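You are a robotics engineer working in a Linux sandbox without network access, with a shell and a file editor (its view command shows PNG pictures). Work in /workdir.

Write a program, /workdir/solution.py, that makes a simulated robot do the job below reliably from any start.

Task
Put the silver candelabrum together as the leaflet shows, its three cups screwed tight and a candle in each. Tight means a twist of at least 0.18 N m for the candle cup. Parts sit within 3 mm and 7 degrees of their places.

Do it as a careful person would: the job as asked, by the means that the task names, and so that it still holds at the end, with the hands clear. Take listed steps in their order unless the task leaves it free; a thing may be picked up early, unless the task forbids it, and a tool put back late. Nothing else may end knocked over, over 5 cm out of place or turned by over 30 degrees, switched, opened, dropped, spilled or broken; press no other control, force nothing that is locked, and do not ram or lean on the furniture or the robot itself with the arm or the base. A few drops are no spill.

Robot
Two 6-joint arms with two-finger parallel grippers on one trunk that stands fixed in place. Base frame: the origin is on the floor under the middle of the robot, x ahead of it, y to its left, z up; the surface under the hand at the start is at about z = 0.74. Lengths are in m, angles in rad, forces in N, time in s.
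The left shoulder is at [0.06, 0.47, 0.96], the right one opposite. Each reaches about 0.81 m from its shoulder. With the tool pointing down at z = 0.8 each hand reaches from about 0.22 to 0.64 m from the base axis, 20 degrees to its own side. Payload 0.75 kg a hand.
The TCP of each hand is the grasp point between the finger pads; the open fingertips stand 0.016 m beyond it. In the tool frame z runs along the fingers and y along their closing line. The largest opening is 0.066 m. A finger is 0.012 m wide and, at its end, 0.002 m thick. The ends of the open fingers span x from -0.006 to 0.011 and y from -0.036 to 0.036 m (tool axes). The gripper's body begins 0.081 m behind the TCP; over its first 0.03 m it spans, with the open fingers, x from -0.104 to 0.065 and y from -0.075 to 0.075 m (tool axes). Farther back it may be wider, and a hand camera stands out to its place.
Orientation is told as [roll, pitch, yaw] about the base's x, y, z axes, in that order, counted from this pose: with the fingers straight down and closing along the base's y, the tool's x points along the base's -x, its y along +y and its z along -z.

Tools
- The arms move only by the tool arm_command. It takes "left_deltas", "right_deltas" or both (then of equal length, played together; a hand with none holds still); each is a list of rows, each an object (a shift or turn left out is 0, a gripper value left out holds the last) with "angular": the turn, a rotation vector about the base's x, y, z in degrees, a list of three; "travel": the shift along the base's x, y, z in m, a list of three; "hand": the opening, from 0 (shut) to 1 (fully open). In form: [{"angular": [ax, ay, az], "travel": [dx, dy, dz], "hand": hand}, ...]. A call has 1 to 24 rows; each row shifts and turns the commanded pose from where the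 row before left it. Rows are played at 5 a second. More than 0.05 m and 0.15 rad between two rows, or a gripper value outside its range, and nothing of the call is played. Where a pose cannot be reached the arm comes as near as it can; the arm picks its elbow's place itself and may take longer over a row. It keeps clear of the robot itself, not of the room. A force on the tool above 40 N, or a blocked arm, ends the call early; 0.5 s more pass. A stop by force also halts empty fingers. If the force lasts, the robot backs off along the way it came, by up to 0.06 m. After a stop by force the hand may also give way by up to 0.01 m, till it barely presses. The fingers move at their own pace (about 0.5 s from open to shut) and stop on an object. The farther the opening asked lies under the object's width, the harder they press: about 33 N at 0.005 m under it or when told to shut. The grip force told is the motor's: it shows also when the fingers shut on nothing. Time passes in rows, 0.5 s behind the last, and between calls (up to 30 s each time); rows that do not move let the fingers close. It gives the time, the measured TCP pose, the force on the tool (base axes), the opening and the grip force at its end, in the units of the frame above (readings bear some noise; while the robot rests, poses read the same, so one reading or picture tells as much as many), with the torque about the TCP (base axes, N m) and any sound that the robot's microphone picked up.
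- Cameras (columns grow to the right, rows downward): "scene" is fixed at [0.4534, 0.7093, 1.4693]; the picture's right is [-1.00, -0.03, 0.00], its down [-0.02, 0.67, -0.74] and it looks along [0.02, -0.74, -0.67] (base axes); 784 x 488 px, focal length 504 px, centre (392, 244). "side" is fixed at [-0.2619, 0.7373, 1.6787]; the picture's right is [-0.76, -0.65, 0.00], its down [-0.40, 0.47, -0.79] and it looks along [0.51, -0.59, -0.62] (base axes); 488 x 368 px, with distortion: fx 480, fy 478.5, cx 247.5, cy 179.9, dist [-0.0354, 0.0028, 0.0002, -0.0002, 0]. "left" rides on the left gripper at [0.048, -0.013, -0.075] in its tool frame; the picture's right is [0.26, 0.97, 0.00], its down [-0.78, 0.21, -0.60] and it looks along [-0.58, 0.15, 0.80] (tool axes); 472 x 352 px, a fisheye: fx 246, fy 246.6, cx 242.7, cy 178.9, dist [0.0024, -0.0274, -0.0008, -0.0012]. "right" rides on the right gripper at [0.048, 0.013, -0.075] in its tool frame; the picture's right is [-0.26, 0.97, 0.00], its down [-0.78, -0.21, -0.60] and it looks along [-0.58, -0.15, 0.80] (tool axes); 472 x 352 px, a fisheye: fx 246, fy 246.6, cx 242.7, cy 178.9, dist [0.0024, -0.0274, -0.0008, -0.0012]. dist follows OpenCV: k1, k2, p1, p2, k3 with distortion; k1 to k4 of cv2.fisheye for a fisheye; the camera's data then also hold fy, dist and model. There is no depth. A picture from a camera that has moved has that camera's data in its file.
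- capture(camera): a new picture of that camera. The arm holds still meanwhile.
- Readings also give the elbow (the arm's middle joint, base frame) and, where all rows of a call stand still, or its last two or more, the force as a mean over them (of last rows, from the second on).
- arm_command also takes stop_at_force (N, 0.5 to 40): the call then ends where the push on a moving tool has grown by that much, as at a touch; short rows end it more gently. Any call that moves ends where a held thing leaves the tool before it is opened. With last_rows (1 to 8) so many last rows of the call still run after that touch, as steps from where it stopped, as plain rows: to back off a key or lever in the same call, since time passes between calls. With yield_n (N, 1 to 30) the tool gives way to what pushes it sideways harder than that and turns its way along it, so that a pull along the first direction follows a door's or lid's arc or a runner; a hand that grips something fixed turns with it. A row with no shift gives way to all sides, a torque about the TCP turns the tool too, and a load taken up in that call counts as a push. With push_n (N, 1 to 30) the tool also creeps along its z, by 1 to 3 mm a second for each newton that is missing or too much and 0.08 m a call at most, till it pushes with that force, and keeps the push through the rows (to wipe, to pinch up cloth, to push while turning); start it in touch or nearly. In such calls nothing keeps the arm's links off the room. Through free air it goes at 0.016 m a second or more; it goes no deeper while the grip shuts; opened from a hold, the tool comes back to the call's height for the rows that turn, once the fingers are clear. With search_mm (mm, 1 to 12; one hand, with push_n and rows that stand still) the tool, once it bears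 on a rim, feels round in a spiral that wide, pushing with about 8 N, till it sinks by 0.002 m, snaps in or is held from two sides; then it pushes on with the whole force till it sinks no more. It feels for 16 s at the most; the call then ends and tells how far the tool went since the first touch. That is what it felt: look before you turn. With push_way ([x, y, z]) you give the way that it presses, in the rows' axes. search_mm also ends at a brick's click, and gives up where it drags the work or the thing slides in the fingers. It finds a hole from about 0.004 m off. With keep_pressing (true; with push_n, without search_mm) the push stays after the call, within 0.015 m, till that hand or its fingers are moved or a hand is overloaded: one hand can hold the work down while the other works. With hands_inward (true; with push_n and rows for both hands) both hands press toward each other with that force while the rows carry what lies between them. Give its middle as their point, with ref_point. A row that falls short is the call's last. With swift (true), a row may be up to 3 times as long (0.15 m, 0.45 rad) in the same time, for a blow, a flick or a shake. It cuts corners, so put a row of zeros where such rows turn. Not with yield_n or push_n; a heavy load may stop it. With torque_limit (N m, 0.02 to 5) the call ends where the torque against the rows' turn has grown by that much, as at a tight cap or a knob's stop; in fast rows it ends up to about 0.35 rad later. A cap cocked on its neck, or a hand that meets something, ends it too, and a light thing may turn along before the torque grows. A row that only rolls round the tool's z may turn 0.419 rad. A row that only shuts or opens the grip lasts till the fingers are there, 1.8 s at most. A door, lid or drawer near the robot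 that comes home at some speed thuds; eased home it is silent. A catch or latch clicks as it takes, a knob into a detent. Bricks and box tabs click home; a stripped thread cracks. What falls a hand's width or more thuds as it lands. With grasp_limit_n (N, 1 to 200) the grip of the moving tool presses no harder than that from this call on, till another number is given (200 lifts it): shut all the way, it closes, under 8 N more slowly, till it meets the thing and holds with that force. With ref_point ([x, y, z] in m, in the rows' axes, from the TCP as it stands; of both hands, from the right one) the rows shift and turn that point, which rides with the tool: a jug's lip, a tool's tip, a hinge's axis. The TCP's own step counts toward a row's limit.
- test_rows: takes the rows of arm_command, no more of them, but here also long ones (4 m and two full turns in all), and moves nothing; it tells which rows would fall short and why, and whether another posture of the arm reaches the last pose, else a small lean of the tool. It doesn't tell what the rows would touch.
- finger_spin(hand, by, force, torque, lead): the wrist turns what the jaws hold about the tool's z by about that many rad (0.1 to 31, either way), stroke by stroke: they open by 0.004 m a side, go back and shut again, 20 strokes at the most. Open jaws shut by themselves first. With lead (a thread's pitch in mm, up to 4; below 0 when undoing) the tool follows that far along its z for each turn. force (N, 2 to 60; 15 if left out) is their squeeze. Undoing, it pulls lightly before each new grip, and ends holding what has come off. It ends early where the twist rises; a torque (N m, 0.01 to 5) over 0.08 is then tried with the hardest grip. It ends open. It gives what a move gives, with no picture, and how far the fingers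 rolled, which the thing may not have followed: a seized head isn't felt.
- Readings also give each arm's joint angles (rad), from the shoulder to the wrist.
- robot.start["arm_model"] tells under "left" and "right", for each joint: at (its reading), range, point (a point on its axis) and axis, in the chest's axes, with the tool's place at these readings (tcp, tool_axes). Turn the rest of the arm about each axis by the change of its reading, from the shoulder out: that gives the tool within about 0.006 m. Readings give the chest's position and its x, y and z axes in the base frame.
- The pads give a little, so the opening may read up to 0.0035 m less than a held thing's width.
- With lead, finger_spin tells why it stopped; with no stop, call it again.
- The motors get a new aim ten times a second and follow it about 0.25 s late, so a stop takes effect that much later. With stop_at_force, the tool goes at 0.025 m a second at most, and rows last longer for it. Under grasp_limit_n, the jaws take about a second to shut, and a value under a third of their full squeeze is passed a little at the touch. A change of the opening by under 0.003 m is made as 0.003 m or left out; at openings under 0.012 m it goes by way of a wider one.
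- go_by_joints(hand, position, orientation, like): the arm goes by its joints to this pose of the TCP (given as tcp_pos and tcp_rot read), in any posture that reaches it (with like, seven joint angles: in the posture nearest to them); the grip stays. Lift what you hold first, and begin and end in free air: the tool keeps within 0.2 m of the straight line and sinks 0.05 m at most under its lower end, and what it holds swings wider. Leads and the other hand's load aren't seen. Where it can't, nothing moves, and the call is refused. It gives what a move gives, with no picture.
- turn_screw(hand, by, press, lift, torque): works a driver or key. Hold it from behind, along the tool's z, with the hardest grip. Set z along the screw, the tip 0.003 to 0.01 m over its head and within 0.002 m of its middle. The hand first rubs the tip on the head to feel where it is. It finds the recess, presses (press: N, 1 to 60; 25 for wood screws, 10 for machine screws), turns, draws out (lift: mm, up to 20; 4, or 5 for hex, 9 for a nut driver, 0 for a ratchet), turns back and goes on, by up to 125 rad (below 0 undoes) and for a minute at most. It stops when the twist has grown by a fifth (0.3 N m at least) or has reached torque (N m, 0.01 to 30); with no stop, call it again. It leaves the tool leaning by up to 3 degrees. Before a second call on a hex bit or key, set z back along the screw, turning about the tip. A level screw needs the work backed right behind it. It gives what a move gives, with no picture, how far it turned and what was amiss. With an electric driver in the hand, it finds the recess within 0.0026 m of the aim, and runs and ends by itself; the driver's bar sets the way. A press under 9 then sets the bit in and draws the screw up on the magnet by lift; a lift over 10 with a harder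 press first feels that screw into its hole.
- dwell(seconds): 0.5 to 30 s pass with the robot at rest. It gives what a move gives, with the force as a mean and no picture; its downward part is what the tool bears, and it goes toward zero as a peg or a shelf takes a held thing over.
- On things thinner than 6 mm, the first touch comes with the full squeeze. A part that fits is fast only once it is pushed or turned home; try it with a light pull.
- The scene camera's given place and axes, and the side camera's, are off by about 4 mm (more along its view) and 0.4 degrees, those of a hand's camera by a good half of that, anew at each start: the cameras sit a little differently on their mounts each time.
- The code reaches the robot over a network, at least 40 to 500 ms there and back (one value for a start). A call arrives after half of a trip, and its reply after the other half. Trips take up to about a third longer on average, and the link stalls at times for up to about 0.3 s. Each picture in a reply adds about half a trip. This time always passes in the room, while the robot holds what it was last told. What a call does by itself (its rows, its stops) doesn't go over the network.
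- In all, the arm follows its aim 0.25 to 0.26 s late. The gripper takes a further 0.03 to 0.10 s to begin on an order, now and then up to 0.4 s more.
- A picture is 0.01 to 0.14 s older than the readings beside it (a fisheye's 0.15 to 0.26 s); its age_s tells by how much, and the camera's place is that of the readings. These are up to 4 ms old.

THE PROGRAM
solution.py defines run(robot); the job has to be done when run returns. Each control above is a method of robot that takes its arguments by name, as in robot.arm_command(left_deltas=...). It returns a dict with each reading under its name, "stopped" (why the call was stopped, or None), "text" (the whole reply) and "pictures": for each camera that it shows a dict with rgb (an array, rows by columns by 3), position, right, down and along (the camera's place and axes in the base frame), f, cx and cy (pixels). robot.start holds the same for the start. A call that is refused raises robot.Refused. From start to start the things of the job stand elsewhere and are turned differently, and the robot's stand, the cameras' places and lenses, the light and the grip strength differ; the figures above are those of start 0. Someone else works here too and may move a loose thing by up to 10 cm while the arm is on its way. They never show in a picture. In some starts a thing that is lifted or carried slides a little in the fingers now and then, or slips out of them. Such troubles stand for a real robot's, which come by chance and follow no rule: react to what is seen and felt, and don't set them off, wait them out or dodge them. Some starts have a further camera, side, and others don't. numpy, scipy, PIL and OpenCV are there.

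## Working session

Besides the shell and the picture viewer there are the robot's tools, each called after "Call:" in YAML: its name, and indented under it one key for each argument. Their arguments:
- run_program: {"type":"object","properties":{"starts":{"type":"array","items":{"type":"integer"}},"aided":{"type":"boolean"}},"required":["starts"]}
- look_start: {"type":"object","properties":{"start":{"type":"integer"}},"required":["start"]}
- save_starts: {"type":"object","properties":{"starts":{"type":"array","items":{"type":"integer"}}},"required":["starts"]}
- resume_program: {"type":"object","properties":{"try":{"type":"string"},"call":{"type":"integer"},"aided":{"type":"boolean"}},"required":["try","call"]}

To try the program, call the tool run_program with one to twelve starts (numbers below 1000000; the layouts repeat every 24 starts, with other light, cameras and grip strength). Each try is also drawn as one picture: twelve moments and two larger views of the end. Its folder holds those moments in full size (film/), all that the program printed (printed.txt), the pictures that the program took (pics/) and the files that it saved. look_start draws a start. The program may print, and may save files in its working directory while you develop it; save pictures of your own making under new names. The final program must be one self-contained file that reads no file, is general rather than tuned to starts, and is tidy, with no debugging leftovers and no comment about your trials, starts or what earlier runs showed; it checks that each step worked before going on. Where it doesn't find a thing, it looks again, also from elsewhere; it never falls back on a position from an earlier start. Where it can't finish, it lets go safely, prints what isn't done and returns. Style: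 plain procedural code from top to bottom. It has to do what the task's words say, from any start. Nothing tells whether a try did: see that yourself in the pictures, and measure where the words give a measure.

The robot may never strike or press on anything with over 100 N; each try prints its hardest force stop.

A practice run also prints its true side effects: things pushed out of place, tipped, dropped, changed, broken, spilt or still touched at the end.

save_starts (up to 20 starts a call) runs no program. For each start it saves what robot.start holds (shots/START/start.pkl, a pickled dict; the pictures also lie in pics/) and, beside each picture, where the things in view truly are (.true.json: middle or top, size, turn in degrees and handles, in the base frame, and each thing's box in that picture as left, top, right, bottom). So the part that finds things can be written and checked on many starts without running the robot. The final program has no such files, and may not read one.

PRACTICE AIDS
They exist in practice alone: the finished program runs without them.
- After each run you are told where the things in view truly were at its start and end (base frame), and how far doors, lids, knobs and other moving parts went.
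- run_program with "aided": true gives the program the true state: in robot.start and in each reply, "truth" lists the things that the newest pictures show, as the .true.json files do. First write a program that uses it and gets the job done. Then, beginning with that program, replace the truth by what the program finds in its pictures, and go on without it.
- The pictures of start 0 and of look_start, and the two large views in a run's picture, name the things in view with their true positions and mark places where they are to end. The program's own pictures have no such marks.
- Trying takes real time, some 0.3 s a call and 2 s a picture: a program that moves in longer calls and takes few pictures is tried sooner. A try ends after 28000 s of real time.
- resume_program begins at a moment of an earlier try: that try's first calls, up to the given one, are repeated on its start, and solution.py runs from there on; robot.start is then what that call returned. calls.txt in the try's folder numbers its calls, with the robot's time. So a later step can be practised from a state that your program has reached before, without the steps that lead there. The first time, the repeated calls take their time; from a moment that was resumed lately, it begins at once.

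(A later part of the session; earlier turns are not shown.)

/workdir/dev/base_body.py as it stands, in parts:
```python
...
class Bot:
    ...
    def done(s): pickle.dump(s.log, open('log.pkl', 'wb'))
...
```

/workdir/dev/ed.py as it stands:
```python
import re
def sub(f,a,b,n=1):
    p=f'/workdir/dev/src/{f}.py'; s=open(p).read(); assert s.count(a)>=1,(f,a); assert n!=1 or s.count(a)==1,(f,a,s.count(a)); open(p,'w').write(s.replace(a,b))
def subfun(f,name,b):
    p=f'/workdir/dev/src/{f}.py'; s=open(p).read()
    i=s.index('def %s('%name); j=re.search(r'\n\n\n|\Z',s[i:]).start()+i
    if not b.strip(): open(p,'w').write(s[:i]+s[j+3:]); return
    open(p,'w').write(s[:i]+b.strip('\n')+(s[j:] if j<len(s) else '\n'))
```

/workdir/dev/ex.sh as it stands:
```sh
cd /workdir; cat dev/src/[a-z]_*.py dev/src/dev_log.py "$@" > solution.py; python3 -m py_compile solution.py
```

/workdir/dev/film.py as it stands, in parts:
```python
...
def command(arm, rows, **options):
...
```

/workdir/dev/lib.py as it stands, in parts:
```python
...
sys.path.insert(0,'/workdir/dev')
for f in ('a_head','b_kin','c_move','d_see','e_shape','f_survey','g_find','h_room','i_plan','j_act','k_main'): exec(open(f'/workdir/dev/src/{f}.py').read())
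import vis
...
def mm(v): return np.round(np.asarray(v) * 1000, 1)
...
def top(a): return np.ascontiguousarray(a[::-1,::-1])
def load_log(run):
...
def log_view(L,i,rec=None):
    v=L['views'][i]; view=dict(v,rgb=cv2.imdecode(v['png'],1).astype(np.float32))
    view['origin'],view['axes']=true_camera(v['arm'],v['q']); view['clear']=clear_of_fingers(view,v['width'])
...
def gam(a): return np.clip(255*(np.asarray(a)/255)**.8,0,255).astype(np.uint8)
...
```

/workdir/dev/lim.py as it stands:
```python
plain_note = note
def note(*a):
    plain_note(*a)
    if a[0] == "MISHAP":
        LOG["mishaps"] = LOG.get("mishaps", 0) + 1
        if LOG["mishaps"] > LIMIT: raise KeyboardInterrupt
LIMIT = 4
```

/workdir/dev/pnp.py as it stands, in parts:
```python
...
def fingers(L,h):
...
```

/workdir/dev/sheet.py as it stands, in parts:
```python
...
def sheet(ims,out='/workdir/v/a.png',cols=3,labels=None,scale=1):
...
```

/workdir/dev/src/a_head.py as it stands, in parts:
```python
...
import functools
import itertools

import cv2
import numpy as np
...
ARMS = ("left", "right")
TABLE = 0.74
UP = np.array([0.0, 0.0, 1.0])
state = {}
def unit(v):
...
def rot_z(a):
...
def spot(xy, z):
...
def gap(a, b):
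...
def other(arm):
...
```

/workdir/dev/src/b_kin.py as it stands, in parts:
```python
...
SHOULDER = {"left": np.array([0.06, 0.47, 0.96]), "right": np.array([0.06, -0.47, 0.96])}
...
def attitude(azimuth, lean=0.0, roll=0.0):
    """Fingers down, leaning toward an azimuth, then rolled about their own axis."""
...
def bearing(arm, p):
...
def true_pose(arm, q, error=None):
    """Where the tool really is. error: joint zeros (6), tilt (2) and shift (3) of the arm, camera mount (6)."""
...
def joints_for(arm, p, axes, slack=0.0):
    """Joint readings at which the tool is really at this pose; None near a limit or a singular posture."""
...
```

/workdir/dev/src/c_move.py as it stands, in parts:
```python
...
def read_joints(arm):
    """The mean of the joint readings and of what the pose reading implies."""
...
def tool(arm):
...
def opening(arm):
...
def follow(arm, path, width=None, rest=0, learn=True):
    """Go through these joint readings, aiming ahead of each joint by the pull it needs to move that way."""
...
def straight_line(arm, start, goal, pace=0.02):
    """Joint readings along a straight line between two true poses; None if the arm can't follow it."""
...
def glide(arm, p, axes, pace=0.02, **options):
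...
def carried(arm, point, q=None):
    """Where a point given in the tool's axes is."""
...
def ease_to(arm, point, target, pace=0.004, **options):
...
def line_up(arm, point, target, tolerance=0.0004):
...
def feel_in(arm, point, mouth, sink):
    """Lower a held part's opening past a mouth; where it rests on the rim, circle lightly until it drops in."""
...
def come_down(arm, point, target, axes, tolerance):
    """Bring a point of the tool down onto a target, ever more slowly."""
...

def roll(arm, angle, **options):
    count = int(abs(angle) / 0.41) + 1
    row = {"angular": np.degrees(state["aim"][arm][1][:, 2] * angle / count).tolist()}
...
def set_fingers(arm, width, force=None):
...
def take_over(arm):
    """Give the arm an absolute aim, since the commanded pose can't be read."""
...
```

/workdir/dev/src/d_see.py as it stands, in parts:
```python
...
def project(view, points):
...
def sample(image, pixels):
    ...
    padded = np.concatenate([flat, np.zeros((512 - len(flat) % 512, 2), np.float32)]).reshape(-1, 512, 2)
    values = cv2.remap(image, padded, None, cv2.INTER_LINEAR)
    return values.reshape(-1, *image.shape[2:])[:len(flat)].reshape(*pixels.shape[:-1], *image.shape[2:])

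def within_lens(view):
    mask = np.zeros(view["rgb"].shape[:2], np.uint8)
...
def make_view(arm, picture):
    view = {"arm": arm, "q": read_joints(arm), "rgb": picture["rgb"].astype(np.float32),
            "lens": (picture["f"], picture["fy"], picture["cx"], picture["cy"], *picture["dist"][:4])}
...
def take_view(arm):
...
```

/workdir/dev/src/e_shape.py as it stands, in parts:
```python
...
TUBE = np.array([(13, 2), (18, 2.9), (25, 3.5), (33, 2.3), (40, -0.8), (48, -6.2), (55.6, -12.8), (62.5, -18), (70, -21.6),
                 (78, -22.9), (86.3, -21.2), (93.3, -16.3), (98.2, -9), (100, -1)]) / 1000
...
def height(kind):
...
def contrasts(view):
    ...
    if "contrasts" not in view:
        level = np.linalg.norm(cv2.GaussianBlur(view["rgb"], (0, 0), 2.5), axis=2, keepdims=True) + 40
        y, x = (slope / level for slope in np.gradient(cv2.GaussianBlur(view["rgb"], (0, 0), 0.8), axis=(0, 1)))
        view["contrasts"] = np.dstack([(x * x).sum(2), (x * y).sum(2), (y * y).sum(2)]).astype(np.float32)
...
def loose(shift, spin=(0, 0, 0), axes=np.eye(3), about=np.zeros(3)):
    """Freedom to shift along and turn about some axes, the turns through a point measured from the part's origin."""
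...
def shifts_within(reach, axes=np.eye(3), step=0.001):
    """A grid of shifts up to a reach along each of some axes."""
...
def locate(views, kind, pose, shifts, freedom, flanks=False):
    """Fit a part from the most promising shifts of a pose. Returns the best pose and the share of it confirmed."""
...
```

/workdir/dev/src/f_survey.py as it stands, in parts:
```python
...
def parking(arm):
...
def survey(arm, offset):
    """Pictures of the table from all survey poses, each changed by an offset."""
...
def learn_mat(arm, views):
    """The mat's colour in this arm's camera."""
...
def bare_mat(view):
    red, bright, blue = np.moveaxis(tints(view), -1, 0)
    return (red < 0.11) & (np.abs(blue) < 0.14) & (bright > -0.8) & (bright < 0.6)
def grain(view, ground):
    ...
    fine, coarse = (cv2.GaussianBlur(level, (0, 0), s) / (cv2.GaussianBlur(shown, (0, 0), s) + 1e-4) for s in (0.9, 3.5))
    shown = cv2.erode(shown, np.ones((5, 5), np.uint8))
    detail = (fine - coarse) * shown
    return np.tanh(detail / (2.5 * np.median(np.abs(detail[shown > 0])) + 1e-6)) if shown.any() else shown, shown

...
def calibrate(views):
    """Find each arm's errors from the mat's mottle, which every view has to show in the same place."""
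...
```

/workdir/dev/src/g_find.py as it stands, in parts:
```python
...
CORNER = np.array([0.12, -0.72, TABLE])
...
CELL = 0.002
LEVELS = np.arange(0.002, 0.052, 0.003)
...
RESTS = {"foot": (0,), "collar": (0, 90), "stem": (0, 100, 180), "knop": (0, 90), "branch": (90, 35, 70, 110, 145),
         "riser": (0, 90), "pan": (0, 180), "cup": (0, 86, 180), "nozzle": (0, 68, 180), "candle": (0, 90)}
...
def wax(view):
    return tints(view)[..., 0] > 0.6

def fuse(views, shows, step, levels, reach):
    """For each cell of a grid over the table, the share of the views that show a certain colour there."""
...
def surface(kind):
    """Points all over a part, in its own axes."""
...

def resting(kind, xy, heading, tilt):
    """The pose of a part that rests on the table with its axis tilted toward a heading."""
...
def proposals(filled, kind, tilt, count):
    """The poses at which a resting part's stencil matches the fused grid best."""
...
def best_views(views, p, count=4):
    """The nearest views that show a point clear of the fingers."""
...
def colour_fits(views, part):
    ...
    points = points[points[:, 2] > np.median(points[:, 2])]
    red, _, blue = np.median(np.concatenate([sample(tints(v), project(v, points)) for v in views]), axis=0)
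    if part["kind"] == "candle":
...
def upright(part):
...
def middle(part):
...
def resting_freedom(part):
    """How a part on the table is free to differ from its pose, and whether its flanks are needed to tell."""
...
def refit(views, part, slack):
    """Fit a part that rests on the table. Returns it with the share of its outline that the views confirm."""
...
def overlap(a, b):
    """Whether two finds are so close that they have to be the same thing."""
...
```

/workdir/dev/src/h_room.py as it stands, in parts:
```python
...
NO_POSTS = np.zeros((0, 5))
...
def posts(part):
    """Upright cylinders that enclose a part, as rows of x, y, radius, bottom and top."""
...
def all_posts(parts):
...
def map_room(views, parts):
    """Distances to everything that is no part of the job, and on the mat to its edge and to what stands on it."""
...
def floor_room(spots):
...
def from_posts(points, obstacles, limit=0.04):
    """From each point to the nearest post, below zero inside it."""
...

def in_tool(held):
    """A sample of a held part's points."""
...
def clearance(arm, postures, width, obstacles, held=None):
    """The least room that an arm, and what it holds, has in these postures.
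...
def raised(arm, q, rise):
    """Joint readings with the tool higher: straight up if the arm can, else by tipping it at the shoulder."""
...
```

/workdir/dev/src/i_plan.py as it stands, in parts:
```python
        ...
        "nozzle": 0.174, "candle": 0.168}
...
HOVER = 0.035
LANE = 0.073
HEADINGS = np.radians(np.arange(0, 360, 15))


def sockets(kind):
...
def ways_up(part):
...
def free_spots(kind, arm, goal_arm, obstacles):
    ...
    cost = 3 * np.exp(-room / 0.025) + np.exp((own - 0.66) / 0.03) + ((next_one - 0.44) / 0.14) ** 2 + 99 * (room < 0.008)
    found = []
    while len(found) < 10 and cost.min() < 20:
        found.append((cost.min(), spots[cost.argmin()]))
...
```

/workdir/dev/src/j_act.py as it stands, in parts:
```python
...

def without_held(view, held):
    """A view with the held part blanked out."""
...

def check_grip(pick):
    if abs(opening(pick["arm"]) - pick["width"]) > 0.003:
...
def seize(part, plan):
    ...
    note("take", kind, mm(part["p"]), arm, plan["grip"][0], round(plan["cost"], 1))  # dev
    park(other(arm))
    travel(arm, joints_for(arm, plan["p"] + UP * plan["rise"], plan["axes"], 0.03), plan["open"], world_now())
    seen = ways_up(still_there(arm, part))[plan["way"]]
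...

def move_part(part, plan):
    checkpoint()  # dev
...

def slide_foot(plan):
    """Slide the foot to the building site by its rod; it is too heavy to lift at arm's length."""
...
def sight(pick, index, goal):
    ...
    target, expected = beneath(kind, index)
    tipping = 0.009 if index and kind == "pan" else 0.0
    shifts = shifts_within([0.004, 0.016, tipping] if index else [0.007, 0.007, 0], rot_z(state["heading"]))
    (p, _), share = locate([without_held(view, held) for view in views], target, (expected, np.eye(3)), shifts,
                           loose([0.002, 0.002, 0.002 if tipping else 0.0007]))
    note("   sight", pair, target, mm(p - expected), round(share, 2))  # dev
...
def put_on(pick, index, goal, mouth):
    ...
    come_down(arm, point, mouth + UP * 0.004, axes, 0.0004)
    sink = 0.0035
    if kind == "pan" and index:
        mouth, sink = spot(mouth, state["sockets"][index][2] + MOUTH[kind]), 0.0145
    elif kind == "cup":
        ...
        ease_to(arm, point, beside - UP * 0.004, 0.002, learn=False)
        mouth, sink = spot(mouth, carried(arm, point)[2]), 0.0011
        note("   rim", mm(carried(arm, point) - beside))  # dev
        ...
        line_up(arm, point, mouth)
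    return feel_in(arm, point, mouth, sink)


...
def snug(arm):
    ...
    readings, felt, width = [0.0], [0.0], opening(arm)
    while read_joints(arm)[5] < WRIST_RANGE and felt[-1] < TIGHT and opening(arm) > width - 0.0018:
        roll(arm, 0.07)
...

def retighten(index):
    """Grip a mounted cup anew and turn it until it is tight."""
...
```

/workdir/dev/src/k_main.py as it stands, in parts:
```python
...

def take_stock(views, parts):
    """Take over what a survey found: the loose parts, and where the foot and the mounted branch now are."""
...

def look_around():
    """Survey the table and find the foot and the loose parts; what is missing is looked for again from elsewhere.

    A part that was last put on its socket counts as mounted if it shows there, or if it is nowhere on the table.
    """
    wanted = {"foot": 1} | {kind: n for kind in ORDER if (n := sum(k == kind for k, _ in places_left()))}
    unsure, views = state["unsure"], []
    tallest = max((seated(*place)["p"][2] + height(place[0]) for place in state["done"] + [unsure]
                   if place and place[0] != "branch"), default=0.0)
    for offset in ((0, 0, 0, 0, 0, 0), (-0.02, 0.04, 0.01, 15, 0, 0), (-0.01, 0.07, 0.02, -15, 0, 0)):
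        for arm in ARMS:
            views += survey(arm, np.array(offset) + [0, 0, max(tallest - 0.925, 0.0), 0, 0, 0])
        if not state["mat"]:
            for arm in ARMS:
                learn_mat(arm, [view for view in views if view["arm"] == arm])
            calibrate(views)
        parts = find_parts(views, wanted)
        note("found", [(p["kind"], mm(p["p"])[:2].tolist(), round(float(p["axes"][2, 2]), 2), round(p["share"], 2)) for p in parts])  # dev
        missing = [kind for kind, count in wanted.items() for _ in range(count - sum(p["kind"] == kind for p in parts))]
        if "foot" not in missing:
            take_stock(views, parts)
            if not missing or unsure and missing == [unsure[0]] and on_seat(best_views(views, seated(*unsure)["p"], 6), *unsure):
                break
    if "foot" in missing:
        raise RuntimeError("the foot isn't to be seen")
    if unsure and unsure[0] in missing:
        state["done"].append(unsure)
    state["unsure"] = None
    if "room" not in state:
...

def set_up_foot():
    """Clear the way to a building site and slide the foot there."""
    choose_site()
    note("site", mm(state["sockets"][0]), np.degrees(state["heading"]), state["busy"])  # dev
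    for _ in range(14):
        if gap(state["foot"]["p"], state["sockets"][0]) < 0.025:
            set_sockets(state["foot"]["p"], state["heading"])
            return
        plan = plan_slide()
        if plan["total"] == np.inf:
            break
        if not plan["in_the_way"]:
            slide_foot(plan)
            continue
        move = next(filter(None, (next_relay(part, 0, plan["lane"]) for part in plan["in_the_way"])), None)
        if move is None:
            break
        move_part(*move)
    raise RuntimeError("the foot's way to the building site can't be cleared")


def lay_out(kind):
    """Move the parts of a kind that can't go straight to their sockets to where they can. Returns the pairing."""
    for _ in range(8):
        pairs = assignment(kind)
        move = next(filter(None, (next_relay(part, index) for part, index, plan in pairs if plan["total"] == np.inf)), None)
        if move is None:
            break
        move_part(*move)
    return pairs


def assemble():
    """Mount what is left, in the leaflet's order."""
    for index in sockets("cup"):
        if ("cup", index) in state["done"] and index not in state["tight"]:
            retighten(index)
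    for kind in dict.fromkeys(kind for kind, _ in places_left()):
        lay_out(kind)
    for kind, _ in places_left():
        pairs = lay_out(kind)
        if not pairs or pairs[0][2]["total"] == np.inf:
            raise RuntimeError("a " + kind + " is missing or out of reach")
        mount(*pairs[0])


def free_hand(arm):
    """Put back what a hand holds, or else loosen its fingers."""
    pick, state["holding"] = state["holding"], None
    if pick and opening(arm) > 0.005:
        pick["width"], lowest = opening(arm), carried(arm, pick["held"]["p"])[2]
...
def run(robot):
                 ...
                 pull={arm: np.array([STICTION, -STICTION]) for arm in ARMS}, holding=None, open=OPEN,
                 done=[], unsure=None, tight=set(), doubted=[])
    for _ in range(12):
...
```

```bash
cd /workdir && cat > /tmp/p2.py <<'EOF'
exec(open('/workdir/dev/ed.py').read())
# memory
sub('d_see', "values = cv2.remap(image, padded, None, cv2.INTER_LINEAR)", "values = cv2.remap(image.astype(np.float32, copy=False), padded, None, cv2.INTER_LINEAR)")
sub('d_see', '"rgb": picture["rgb"].astype(np.float32),', '"rgb": picture["rgb"],')
sub('e_shape', '''        level = np.linalg.norm(cv2.GaussianBlur(view["rgb"], (0, 0), 2.5), axis=2, keepdims=True) + 40
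        y, x = (slope / level for slope in np.gradient(cv2.GaussianBlur(view["rgb"], (0, 0), 0.8), axis=(0, 1)))''',
'''        level = np.linalg.norm(blurred(view, 2.5), axis=2, keepdims=True) + 40
        y, x = (slope / level for slope in np.gradient(blurred(view, 0.8), axis=(0, 1)))''')
sub('d_see', "def within_lens(view):", '''def blurred(view, sigma):
    return cv2.GaussianBlur(view["rgb"].astype(np.float32), (0, 0), sigma)


def within_lens(view):''')
subfun('f_survey', 'tints', '''
def tints(view, colours):
    """How much redder, brighter and bluer than the mat some colours of a view are."""
    logs = np.log(colours + 4) - state["mat"][view["arm"]].astype(np.float32)
    return logs - logs[..., 1:2] * np.float32([1, 0, 1])
''')
sub('f_survey', "np.moveaxis(tints(view), -1, 0)", "np.moveaxis(tints(view, blurred(view, 0.7)), -1, 0)")
sub('f_survey', "shown = cv2.erode(shown, np.ones((5, 5), np.uint8))\n", "shown = cv2.erode(shown, np.ones((5, 5), np.uint8)) > 0\n")
sub('f_survey', "return np.tanh(detail / (2.5 * np.median(np.abs(detail[shown > 0])) + 1e-6)) if shown.any() else shown, shown",
    "return np.tanh(detail / (2.5 * np.median(np.abs(detail[shown])) + 1e-6)) if shown.any() else detail, shown")
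sub('g_find', "return tints(view)[..., 0] > 0.6", "return tints(view, blurred(view, 0.7))[..., 0] > 0.6")
sub('g_find', "sample(tints(v), project(v, points))", 'tints(v, sample(v["rgb"], project(v, points)))')
# masks
sub('g_find', "def resting(kind, xy, heading, tilt):", '''def blanked(view, parts):
    """A view with some parts blanked out."""
    pixels = project(view, np.concatenate([part["p"] + surface(part["kind"]) @ part["axes"].T for part in parts]))
    mask = np.ones(view["clear"].shape, np.uint8)
    columns, rows = np.clip(np.round(pixels).astype(int), 0, np.array(mask.shape[::-1]) - 1).T
    mask[rows, columns] = 0
    return dict(view, clear=view["clear"] * cv2.erode(mask, np.ones((9, 9), np.uint8)))


def resting(kind, xy, heading, tilt):''')
subfun('j_act', 'without_held', '''
def as_held(arm, held, q=None):
    """The held part as it is in the room."""
    p, axes = true_pose(arm, read_joints(arm) if q is None else q)
    return {"kind": held["kind"], "p": p + axes @ held["p"], "axes": axes @ held["axes"]}
''')
s=open('/workdir/dev/src/j_act.py').read(); i=s.index('def as_held'); j=s.index('def check_grip'); fn=s[i:j]
open('/workdir/dev/src/j_act.py','w').write(s[:i]+s[j:])
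sub('h_room', "def in_tool(held):", fn+"def in_tool(held):")
sub('j_act', '''    (p, _), share = locate([without_held(view, held) for view in views], target, (expected, np.eye(3)), shifts,
                           loose([0.002, 0.002, 0.002 if tipping else 0.0007]))''',
'''    views = [blanked(view, [as_held(arm, held, view["q"])]) for view in views]
    (p, _), share = locate(views, target, (expected, np.eye(3)), shifts, loose([0.002, 0.002, 0.002 if depth else 0.0007]))''')
sub('j_act', '''    tipping = 0.009 if index and kind == "pan" else 0.0
    shifts = shifts_within([0.004, 0.016, tipping] if index else [0.007, 0.007, 0], rot_z(state["heading"]))''',
'''    depth = 0.009 if index and kind == "pan" else 0.003 if kind == "branch" else 0.0
    shifts = shifts_within([0.004, 0.016, depth] if index else [0.007, 0.007, depth], rot_z(state["heading"]))''')
subfun('g_find', 'find_parts', '''
def wax_grid(views):
    """The fused grid of red, without red things that are too broad for a candle."""
    grid = fuse(views, wax, CELL, LEVELS, 0.33)[0]
    broad = ndimage.binary_opening(grid[..., 0] > 0.6, iterations=9)
    return grid * ~ndimage.binary_dilation(broad, iterations=14)[..., None]


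def find_parts(views, wanted, least):
    """The best matches on the table for so many parts of each kind, each with at least some share confirmed.

    Unusual rests are tried only for kinds that are still missing.
    """
    metal, red = fuse(views, not_mat, CELL, LEVELS, 0.33)[0], wax_grid(views) if "candle" in wanted else None
    finds, chosen = [], []
    for stage in range(5):
        for kind, count in wanted.items():
            sure = sum(p["kind"] == kind and p["share"] > 0.48 for p in chosen)
            for tilt in RESTS[kind][stage:stage + 1] if sure < count else ():
                tries = 4 if kind in ("foot", "branch") else 12 + 2 * count
                for match, (p, axes) in proposals(red if kind == "candle" else metal, kind, tilt, tries):
                    part = {"kind": kind, "p": p, "axes": axes}
                    near = best_views(views, middle(part), 6 if kind == "branch" else 4)
                    if len(near) > 1:
                        part = refit(near, refit(near, part, 0.005), 0.003)
                        part["merit"] = part["share"] + 0.5 * match - 0.3 * (not colour_fits(near, part))
                        finds.append(part)
        chosen = []
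        for part in sorted(finds, key=lambda p: -p["merit"]):
            room = sum(p["kind"] == part["kind"] for p in chosen) < wanted[part["kind"]]
            if room and min(part["share"], part["merit"] - 0.29) > least and not any(overlap(part, p) for p in chosen):
                chosen.append(part)
    return chosen
''')
subfun('k_main', 'take_stock', '''
def take_stock(views, foot, least):
    """Take over where the foot and the mounted branch now are, and find the loose parts. Returns the missing kinds."""
    site = spot(foot["p"], TABLE)
    state["foot"] = dict(foot, p=site)
    if "heading" in state:
        set_sockets(site, state["heading"])
    if ("branch", 0) in state["done"] + [state["unsure"]]:
        set_sockets(site, find_heading(best_views(views, site + UP * SEAT["branch"], 6))[0])
    wanted, built = Counter(kind for kind, _ in places_left()), [state["foot"]] + [seated(*place) for place in state["done"]]
    state["loose"] = find_parts([blanked(view, built) for view in views], wanted, least)
    note("found", [(p["kind"], mm(p["p"])[:2].tolist(), round(float(p["axes"][2, 2]), 2), round(p["share"], 2)) for p in state["loose"] + [foot]])  # dev
    return list((wanted - Counter(part["kind"] for part in state["loose"])).elements())
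''')
sub('a_head', "import itertools\n", "import itertools\nfrom collections import Counter\n")
subfun('k_main', 'look_around', '''
def look_around():
    """Survey the table and find the foot and the loose parts; what is missing is looked for again from elsewhere.

    A part that was last put on its socket counts as mounted if it shows there, or if it is nowhere on the table.
    """
    unsure, views, missing = state["unsure"], [], None
    tallest = max((seated(*place)["p"][2] + height(place[0]) for place in state["done"] + [unsure]
                   if place and place[0] != "branch"), default=0.0)
    for offset, least in (((0, 0, 0, 0, 0, 0), 0.33), ((-0.02, 0.04, 0.01, 15, 0, 0), 0.3), ((-0.01, 0.07, 0.02, -15, 0, 0), 0.27)):
        for arm in ARMS:
            views += survey(arm, np.array(offset) + [0, 0, max(tallest - 0.925, 0.0), 0, 0, 0])
        if not state["mat"]:
            for arm in ARMS:
                learn_mat(arm, [view for view in views if view["arm"] == arm])
            calibrate(views)
        for foot in find_parts(views, {"foot": 1}, least):
            missing = take_stock(views, foot, least)
        if missing == [] or unsure and missing == [unsure[0]] and on_seat(best_views(views, seated(*unsure)["p"], 6), *unsure):
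            break
    if missing is None:
        raise RuntimeError("the foot isn't to be seen")
    if unsure and unsure[0] in missing:
        state["done"].append(unsure)
    state["unsure"] = None
    if "room" not in state:
        map_room(views, state["loose"] + [state["foot"]])
''')
# routes
subfun('h_room', 'route', '''
def backed(arm, q, distance):
    """Joint readings with the tool drawn back along its fingers, if the arm can."""
    p, axes = true_pose(arm, q)
    back = joints_for(arm, p - distance * axes[:, 2], axes, 0.03)
    return back if back is not None and np.abs(back - q).max() < 0.9 else q


def route(arm, start, goal, width, obstacles, held=None):
    """Corners of a joint path that rises as little as it must to keep clear of things; None if there is no such path.

    Under an overhang it goes out or in along the fingers.
    """
    @functools.cache
    def room(a, b):
        a, b = np.array(a), np.array(b)
        count = int(np.abs((b - a) * [30, 30, 20, 8, 12, 8]).max()) + 2
        return clearance(arm, np.linspace(a, b, count), width, obstacles, held)

    def moved(how, q, distance):
        return tuple(how(arm, np.array(q), distance)) if distance else q

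    start, goal = tuple(start), tuple(goal)
    leaving, arriving = (min(room(q, q) - 0.003, 0.012) for q in (start, goal))
    rises = sorted(itertools.product((0, 0.03, 0.06, 0.1, 0.15, 0.2, 0.26), repeat=2), key=lambda r: r[0] + r[1] + max(r))
    for (out, into), margin, (up, down) in itertools.product(itertools.product((0, 0.1), repeat=2), (0.02, 0.008), rises):
        first, last = moved(backed, start, out), moved(backed, goal, into)
        a, b = moved(raised, first, up), moved(raised, last, down)
        legs = ((start, first, leaving), (last, goal, arriving), (first, a, leaving), (b, last, arriving),
                (a, a, margin), (b, b, margin), (a, b, margin))
        if all(room(here, there) >= needed for here, there, needed in legs):
            return [np.array(q) for q in dict.fromkeys((start, first, a, b, last, goal))]
    return None
''')
subfun('i_plan', 'pickups', '''
def has_way(pick, obstacles):
    """Whether the hand can get to a grasp at all."""
    arm = pick["arm"]
    q = joints_for(arm, pick["p"] + UP * pick["rise"], pick["axes"])
    return (clearance(arm, [raised(arm, q, rise) for rise in (0.03, 0.06, 0.1, 0.15)], pick["open"], obstacles) > 0.012
            or route(arm, parking(arm), q, pick["open"], obstacles) is not None)


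def pickups(part, obstacles, choices=grips):
    """The cheapest grasp of each class for each arm; one that was already tried on the part at this place costs more."""
    best, tried = {}, [key for place, key in state["tried"] if gap(place, part["p"]) < 0.01]
    for way, lying in enumerate(ways_up(part)):
        for arm, grip in itertools.product(ARMS, choices(lying)):
            if (lying["axes"] @ grip[1])[2, 2] > -0.5 or gap(part["p"], SHOULDER[arm]) > 0.82:
                continue
            pick, key = dict(grasp(lying, arm, grip), way=way), (arm, grip[0])
            limit, own = best[key]["cost"] if key in best else np.inf, grip[4] + 2 * tried.count(key)
            pick["cost"] = own + judge(arm, pick["p"], pick["axes"], pick["open"], obstacles, pick["rise"], limit - own)
            if pick["cost"] < limit:
                best[key] = pick
    return sorted((pick for pick in best.values() if has_way(pick, obstacles)), key=lambda pick: pick["cost"])
''')
sub('j_act', '''    park(other(arm))
    travel(arm, joints_for(arm, plan["p"]''', '''    state["tried"].append((part["p"], (arm, plan["grip"][0])))
    park(other(arm))
    travel(arm, joints_for(arm, plan["p"]''')
sub('k_main', "tight=set(), doubted=[])", "tight=set(), doubted=[], tried=[])")
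# zone
sub('i_plan', "LANE = 0.073\n", "LANE = 0.073\nSWEEP = 0.15\n")
sub('i_plan', '''    found = []
    while len(found) < 10''', '''    cost[np.linalg.norm((spots - state["sockets"][0])[:, :2], axis=1) < SWEEP + 0.015] = 99
    found = []
    while len(found) < 10''')
# slides
subfun('i_plan', 'plan_slide', '''
def sliding_grips(part):
    """The ways to grip a part for sliding it, in the form of grips: the foot by its rod, the branch by a tube."""
    if part["kind"] == "foot":
        _, x, z, width = GRIP["foot"]
        return [(("rod", lean, k), attitude(azimuth, np.radians(lean)), np.array([x, 0, z]), width, 0.0)
                for lean in (45, 55) for k, azimuth in enumerate(HEADINGS)]
    options = []
    for side, k, way, lean in itertools.product((1, -1), range(3, 12), (1, -1), (30, 45)):
        before, point, after = np.insert(TUBE[k - 1:k + 2], 1, 0, axis=1) * [side, 1, 1]
        x, y, _ = way * part["axes"] @ (after - before)
        turned = part["axes"].T @ attitude(np.arctan2(y, x), np.radians(lean))
        options.append((("tube", side, lean), turned, np.array([0.003, 0, 0.006]) - point @ turned, 0.011, 0.1 * k))
    return options


def slide_ends(part):
    """The poses to slide a part to, with their costs: the foot to the site, the branch to where its hub can be gripped."""
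    if part["kind"] == "foot":
        return [(state["sockets"][0], rot_z(swing), abs(swing) / 2) for swing in (0, -0.5, 0.5)]
    inward = min((spot(SHOULDER[arm] - part["p"], 0) for arm in ARMS), key=np.linalg.norm)
    ends = []
    for distance, aside, swing in itertools.product((0.04, 0.07, 0.1, 0.14), (0, -0.6, 0.6), (0, -0.35, 0.35, -0.7, 0.7)):
        end = dict(part, p=part["p"] + distance * rot_z(aside) @ unit(inward), axes=rot_z(swing) @ part["axes"])
        if floor_room(in_tool(end)).min() > 0.003:
            ends += [(end["p"], end["axes"], pick["cost"] + 5 * distance + abs(swing)) for pick in pickups(end, NO_POSTS)[:1]]
    return sorted(ends, key=lambda end: end[2])


def plan_slide(part):
    """The best way to slide a part over the mat, with the parts in its way and the room that it needs."""
    others, best = [p for p in state["loose"] if p is not part], {"total": np.inf}
    standing = posts(state["foot"])[2:] if part is state["foot"] else world_now(*state["loose"])
    for pick, (p, axes, cost) in itertools.product(pickups(part, standing, sliding_grips), slide_ends(part)):
        arm, end = pick["arm"], holding(pick["held"], p, axes)
        path = straight_line(arm, (pick["p"], pick["axes"]), end, 0.02) if pick["cost"] + cost < best["total"] else None
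        if path is None:
            continue
        swept = all_posts(as_held(arm, pick["held"], q) for q in path)
        cost += pick["cost"] + max(map(strain, path)) + judge(arm, *end, pick["open"], NO_POSTS, pick["rise"])
        cost += 20 * (part["kind"] == "branch" and (floor_room(swept) - swept[:, 2])[len(swept) // 4:].min() < 0)
        if cost < best["total"] and clearance(arm, path, pick["open"], NO_POSTS) > 0.005:
            lane = swept * [1, 1, 1, 0, 0] + [0, 0, 0.011, TABLE - 0.1, TABLE + 0.1]
            in_the_way = [p for p in others if from_posts(in_tool(p), lane).min() < 0
                          or clearance(arm, path, pick["open"], posts(p)) < 0.008]
            hand = [[*carried(arm, -back * UP, q)[:2], LANE, TABLE, TABLE + 0.03] for q in path for back in (0, 0.07, 0.14)]
            plan = dict(pick, total=cost + 1.5 * len(in_the_way), end=end, in_the_way=in_the_way, lane=np.r_[lane, hand])
            best = min(best, plan, key=lambda option: option["total"])
    return best


def next_slide(part):
    """The slide of a part or, before that, the move of a part in its way; None if neither can be done."""
    plan = plan_slide(part)
    if plan["total"] == np.inf:
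        return None
    if not plan["in_the_way"]:
        return part, plan
    return next(filter(None, (next_relay(neighbour, 0, plan["lane"]) for neighbour in plan["in_the_way"])), None)
''')
subfun('j_act', 'move_part', '')
subfun('j_act', 'slide_foot', '''
def slide(part, plan):
    """Slide a part over the mat and look where it has got to."""
    arm, kind = plan["arm"], part["kind"]
    pick = seize(part, plan)
    if not glide(arm, *plan["end"], 0.007, learn=False):
        raise RuntimeError("the " + kind + " can't be slid")
    follow(arm, [read_joints(arm)], learn=False)
    moved = as_held(arm, pick["held"])
    part.update(settled(kind, moved["p"], moved["axes"]))
    let_go(pick)
    rise_to(arm, tool(arm)[0][2] + pick["rise"])
    views = look_at(arm, part["p"], np.r_[world_now(), posts(part) + [0, 0, 0.009, 0, 0]])
    (p, axes), share = locate(views, kind, (part["p"], part["axes"]), shifts_within([0.03, 0.03, 0]), *resting_freedom(part))
    note("   slid to", mm(p), mm(p - part["p"]), round(share, 2))  # dev
    if share < (0.3 if upright(part) else 0.25):
        raise RuntimeError("the " + kind + " isn't where it was slid to")
    part.update(p=spot(p, part["p"][2]), axes=axes)


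def move_part(part, plan):
    checkpoint()  # dev
    if "end" in plan:
        slide(part, plan)
    else:
        pick = take(part, plan)
        state["loose"].append(set_down(pick, *plan["rest"]))
''')
subfun('k_main', 'set_up_foot', '''
def set_up_foot():
    """Slide the foot to a building site; it is too heavy to lift at arm's length."""
    choose_site()
    note("site", mm(state["sockets"][0]), np.degrees(state["heading"]), state["busy"])  # dev
    for _ in range(14):
        if gap(state["foot"]["p"], state["sockets"][0]) < 0.025:
            set_sockets(state["foot"]["p"], state["heading"])
            return
        move = next_slide(state["foot"])
        if move is None:
            break
        move_part(*move)
    raise RuntimeError("the foot's way to the building site can't be cleared")


def clear_site():
    """Move the parts that are needed later out from under where the branch will be."""
    for _ in range(10):
        near = [p for p in state["loose"] if p["kind"] in ORDER[4:] and gap(p["p"], state["sockets"][0]) < SWEEP]
        move = next(filter(None, (next_relay(part, 0) for part in near)), None)
        if move is None:
            break
        move_part(*move)
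''')
subfun('k_main', 'lay_out', '''
def lay_out(kind):
    """Move the parts of a kind that can't go straight to their sockets to where they can. Returns the pairing."""
    for _ in range(8):
        pairs = assignment(kind)
        moves = (next_relay(part, index) or kind == "branch" and next_slide(part)
                 for part, index, plan in pairs if plan["total"] == np.inf)
        move = next(filter(None, moves), None)
        if move is None:
            return pairs
        move_part(*move)
    return assignment(kind)
''')
subfun('k_main', 'assemble', '''
def assemble():
    """Mount what is left, in the leaflet's order."""
    for index in sockets("cup"):
        if ("cup", index) in state["done"] and index not in state["tight"]:
            retighten(index)
    square_up()
    if ("branch", 0) not in state["done"]:
        clear_site()
    for kind in dict.fromkeys(kind for kind, _ in places_left()):
        lay_out(kind)
    for kind, _ in places_left():
        pairs = lay_out(kind)
        if not pairs or pairs[0][2]["total"] == np.inf:
            raise RuntimeError("a " + kind + " is missing or out of reach")
        mount(*pairs[0])
        square_up()
''')
# feel twice
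sub('j_act', "    sink = 0.0035\n", "    sinks = 0.0035, 0.008\n")
sub('j_act', 'mouth, sink = spot(mouth, state["sockets"][index][2] + MOUTH[kind]), 0.0145', 'mouth, sinks = spot(mouth, state["sockets"][index][2] + MOUTH[kind]), (0.0145,)')
sub('j_act', "mouth, sink = spot(mouth, carried(arm, point)[2]), 0.0011", "mouth, sinks = spot(mouth, carried(arm, point)[2]), (0.0011,)")
sub('j_act', "    return feel_in(arm, point, mouth, sink)\n", "    return all(feel_in(arm, point, mouth, sink) for sink in sinks)\n")
# screwing
sub('c_move', '''def roll(arm, angle, **options):
    count = int(abs(angle) / 0.41) + 1''', '''def roll(arm, angle, pace=0.41, **options):
    count = int(abs(angle) / pace) + 1''')
subfun('j_act', 'tighten', '''
def grip_cup(arm):
    if not 0.029 < set_fingers(arm, 0, 200) < 0.037:
        raise RuntimeError("the cup isn't on its thread")


def bear_down(arm, index):
    """Press the foot onto the mat through the middle cup, so that it doesn't turn along."""
    if not index:
        command(arm, [{"travel": [0, 0, -0.005]}] * 2)


def release_cup(arm):
    if opening(arm) < 0.027:
        raise RuntimeError("the cup has slipped from the fingers")
    follow(arm, [read_joints(arm)], learn=False)
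    set_fingers(arm, CUP_OPEN)


def tighten(arm, index, centre, proud, briskly):
    """Turn a cup that stands so far proud of its seat, stroke by stroke, until it is tight. Ends with open fingers."""
    seat, peak, stalls = seated("cup", index)["p"][2], 0.0, 0
    for _ in range(18):
        roll(arm, -WRIST_RANGE - read_joints(arm)[5])
        target = spot(centre, seat + proud + GRIP["cup"][0])
        if abs(carried(arm, CUP_PAD)[2] - target[2]) > 0.0015:
            ease_to(arm, CUP_PAD, target)
        line_up(arm, CUP_PAD, target, 0.0007)
        grip_cup(arm)
        before = carried(arm, CUP_PAD)
        bear_down(arm, index)
        free = briskly and roll(arm, 2 * WRIST_RANGE, torque_limit=0.09)
        note("   stroke", free, round(read_joints(arm)[5], 2), state["reply"][arm + "_ft_torque"][2], opening(arm), mm(before - target), mm(carried(arm, CUP_PAD) - target))  # dev
        if free:
            centre = (2 * centre + before + carried(arm, CUP_PAD)) / 4
            proud = max(proud - 0.0009, 0.0)
        else:
            bear_down(arm, index)
            peak = max(peak, snug(arm))
            stalls += peak > 0.15
            briskly = not stalls
        release_cup(arm)
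        if not free:
            take_over(arm)
        if peak >= TIGHT or stalls == 4:
            break
    if peak < TIGHT - 0.04:
        raise RuntimeError("the cup doesn't get tight")
    state["tight"].add(index)
''')
sub('j_act', "felt[-1] < TIGHT and opening(arm) > width - 0.0018:", "felt[-1] < TIGHT and opening(arm) > max(width - 0.0018, 0.027):")
subfun('j_act', 'retighten', '''
def reach_for_cup(index):
    """Bring the nearer hand's open fingers down round a mounted cup. Returns the arm, the cup's place and how proud it stands."""
    checkpoint()  # dev
    cup, obstacles = seated("cup", index), world_now()
    arm = min(ARMS, key=lambda a: gap(SHOULDER[a], cup["p"]))
    axes = attitude(bearing(arm, cup["p"]), 0.0, -WRIST_RANGE + 0.1)
    target = cup["p"] + UP * GRIP["cup"][0]
    note("reach for cup", index, arm)  # dev
    park(other(arm))
    views = look_at(arm, target, obstacles)
    travel(arm, joints_for(arm, target + UP * 0.05 - axes @ CUP_PAD, axes, 0.05), CUP_OPEN + 0.006, obstacles)
    (p, _), share = locate(views + [take_view(arm)], "cup", (cup["p"] + UP * 0.003, np.eye(3)),
                           shifts_within([0.008, 0.008, 0.003]), loose([0.002] * 3))
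    note("   cup", mm(p - cup["p"]), round(share, 2))  # dev
    if share < 0.22:
        doubt(cup["p"], "the cup isn't where it was")
    proud = float(np.clip(p[2] - cup["p"][2], 0, 0.007))
    come_down(arm, CUP_PAD, spot(p, target[2] + proud), axes, 0.001)
    return arm, p, proud


def retighten(index):
    arm, centre, proud = reach_for_cup(index)
    tighten(arm, index, centre, proud, False)
    look_at_branch(arm)


def square_up():
    """If the branch has swung its bare ends out of reach, turn the candelabrum on by its tight middle cup."""
    for _ in range(3):
        site, heading = state["sockets"][0], state["heading"]
        best = min(HEADINGS, key=lambda h: heading_cost(site, h))
        if 0 not in state["tight"] or len(state["tight"]) == 3 or heading_cost(site, heading) < heading_cost(site, best) + 3:
            return
        arm, _, _ = reach_for_cup(0)
        grip_cup(arm)
        command(arm, [{"travel": [0, 0, 0.003]}] * 2)
        before = read_joints(arm)[5]
        roll(arm, (heading - best) % np.pi, 0.14, torque_limit=0.25)
        note("   turned", np.degrees([heading, best, read_joints(arm)[5] - before]).round(), state["reply"][arm + "_ft_torque"][2])  # dev
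        set_sockets(site, heading - read_joints(arm)[5] + before)
        release_cup(arm)
        take_over(arm)
        rise_to(arm, tool(arm)[0][2] + 0.05)
        if not on_seat(look_at(arm, middle(seated("cup", 0)), world_now()), "cup", 0):
            raise RuntimeError("the candelabrum has moved")
        look_at_branch(arm)
''')
EOF
python3 /tmp/p2.py && bash dev/ex.sh dev/lim.py && python3 dev/lint.py
sed -i "s/rgb=cv2.imdecode(v\['png'\],1).astype(np.float32)/rgb=cv2.imdecode(v['png'],1)/" dev/lib.py
cat >> dev/lib.py <<'EOF'
def keep(*a): pass
def checkpoint(): pass
EOF
cat > /tmp/v3.py <<'EOF'
exec(open('/workdir/dev/lib.py').read())
import time,resource
for run,a,b in (('029_start56',785,845),('029_start58',602,675),('029_start58',0,76),('029_start62',668,742)):
    L=load_log(run); c=max([k for k in L['ckpt'] if k<=a],default=None)
    if c: state.update(L['ckpt'][c])
    else: state.update(done=[],unsure=None); state.pop('heading')
    if run=='029_start62': state['unsure']=('cup',1)
    V=[log_view(L,i) for i,v in enumerate(L['views']) if a<v['call']<=b]; t=time.process_time()
    f=find_parts(V,{'foot':1},.33); print(run,take_stock(V,f[0],.33),'%.0fs'%(time.process_time()-t),resource.getrusage(0).ru_maxrss//1024)
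EOF
python3 /tmp/v3.py
```

```text
undefined set()
unused {'restore', 'real_run'}
   pans [0.43 0.27 0.08]
found [('candle', [597.2, 82.2], 1.0, 0.79), ('candle', [422.3, 564.1], -0.03, 0.45), ('foot', [364.6, -80.6], 1.0, 0.52)]
029_start56 [] 10s 491
   pans [0.4  0.27 0.09]
found [('cup', [548.5, 489.3], 1.0, 0.78), ('candle', [709.6, -360.1], 1.0, 0.82), ('candle', [430.0, -313.1], 1.0, 0.78), ('cup', [316.3, -149.6], 1.0, 0.64), ('nozzle', [455.0, -382.9], 1.0, 0.74), ('nozzle', [512.9, -236.9], 1.0, 0.76), ('candle', [703.3, -254.6], 1.0, 0.77), ('nozzle', [637.3, -113.8], 1.0, 0.63), ('foot', [358.2, -69.0], 1.0, 0.44)]
029_start58 [] 13s 526
found [('collar', [561.6, 184.1], 1.0, 0.8), ('riser', [626.7, -52.5], 1.0, 0.8), ('knop', [363.3, 183.7], 1.0, 0.76), ('cup', [525.1, -50.8], 1.0, 0.72), ('nozzle', [513.0, -237.0], 1.0, 0.82), ('stem', [318.1, 52.9], 1.0, 0.69), ('cup', [364.0, -315.5], 1.0, 0.69), ('candle', [429.9, -313.3], 1.0, 0.79), ('candle', [709.4, -359.6], 1.0, 0.79), ('candle', [703.1, -254.5], 1.0, 0.79), ('nozzle', [454.9, -383.0], 1.0, 0.73), ('nozzle', [637.3, -113.5], 1.0, 0.67), ('cup', [316.8, -149.9], 1.0, 0.54), ('pan', [424.1, -52.5], 1.0, 0.45), ('pan', [395.4, -181.2], 1.0, 0.41), ('pan', [501.5, -142.1], 1.0, 0.35), ('branch', [596.9, 295.4], 0.02, 0.44), ('foot', [487.5, 79.8], 1.0, 0.62)]
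029_start58 [] 29s 526
   pans [0.39 0.28 0.12]
found [('cup', [490.1, -362.0], 1.0, 0.75), ('nozzle', [466.0, 222.1], 1.0, 0.85), ('candle', [580.8, 236.2], 1.0, 0.83), ('candle', [606.8, -300.9], 1.0, 0.81), ('candle', [544.3, -62.9], 1.0, 0.8), ('nozzle', [470.4, -190.2], 1.0, 0.75), ('nozzle', [712.2, -224.8], 1.0, 0.67), ('foot', [371.0, -77.9], 1.0, 0.52)]
029_start62 ['cup'] 14s 535
```

```bash
cd /workdir && cat > /tmp/v3.py <<'EOF'
exec(open('/workdir/dev/lib.py').read())
L=load_log('029_start56')
V=[log_view(L,i) for i,v in enumerate(L['views']) if 785<v['call']<=845]
built=[state['foot']]+[seated(*p) for p in state['done']]
B=[blanked(v,built) for v in V]
G=fuse(B,wax,CELL,LEVELS,0.33)[0]; G2=wax_grid(B)
for tilt in (0,):
  for match,(p,axes) in proposals(G2,'candle',tilt,16):
    part={'kind':'candle','p':p,'axes':axes}; near=best_views(B,middle(part))
    if len(near)>1: part=refit(near,refit(near,part,.005),.003)
    print(tilt,round(float(match),2),mm(p),len(near),round(part.get('share',-1),2))
p=np.array([.415,-.144,.74]); print(G[int((p[0]-CORNER[0])/CELL),int((p[1]-CORNER[1])/CELL)].round(2))
g=lambda a:cv2.cvtColor((top(a)*255).clip(0,255).astype(np.uint8),cv2.COLOR_GRAY2RGB)
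near=sorted(V,key=lambda v:np.linalg.norm(v['origin']-[.4,.57,.74]))[:1]+sorted(B,key=lambda v:np.linalg.norm(v['origin']-p))[:2]
sheet([g(G[...,0]),g(G[...,-2])]+[cv2.resize(gam(v['rgb']*(0.4+0.6*v['clear'][...,None])),(496,370)) for v in near],cols=2)
EOF
python3 /tmp/v3.py
```

```text
0 0.74 [ 416. -144.  740.] 1 -1
0 0.62 [340. 564. 740.] 4 0.34
0 0.62 [414. 564. 740.] 4 0.3
0 0.62 [600.  82. 740.] 4 0.79
0 0.42 [ 390. -132.  740.] 0 -1
0 0.4 [400. 562. 740.] 4 0.27
0 0.37 [354. 564. 740.] 4 0.29
0 0.34 [586.  80. 740.] 4 0.79
0 0.31 [386. 566. 740.] 4 0.3
0 0.3 [368. 566. 740.] 4 0.27
0 0.25 [ 424. -132.  740.] 3 0.07
0 0.2 [378. 578. 740.] 4 0.31
[1. 1. 1. 1. 1. 1. 1. 1. 1. 1. 1. 1. 1. 1. 1. 1. 1.]
```

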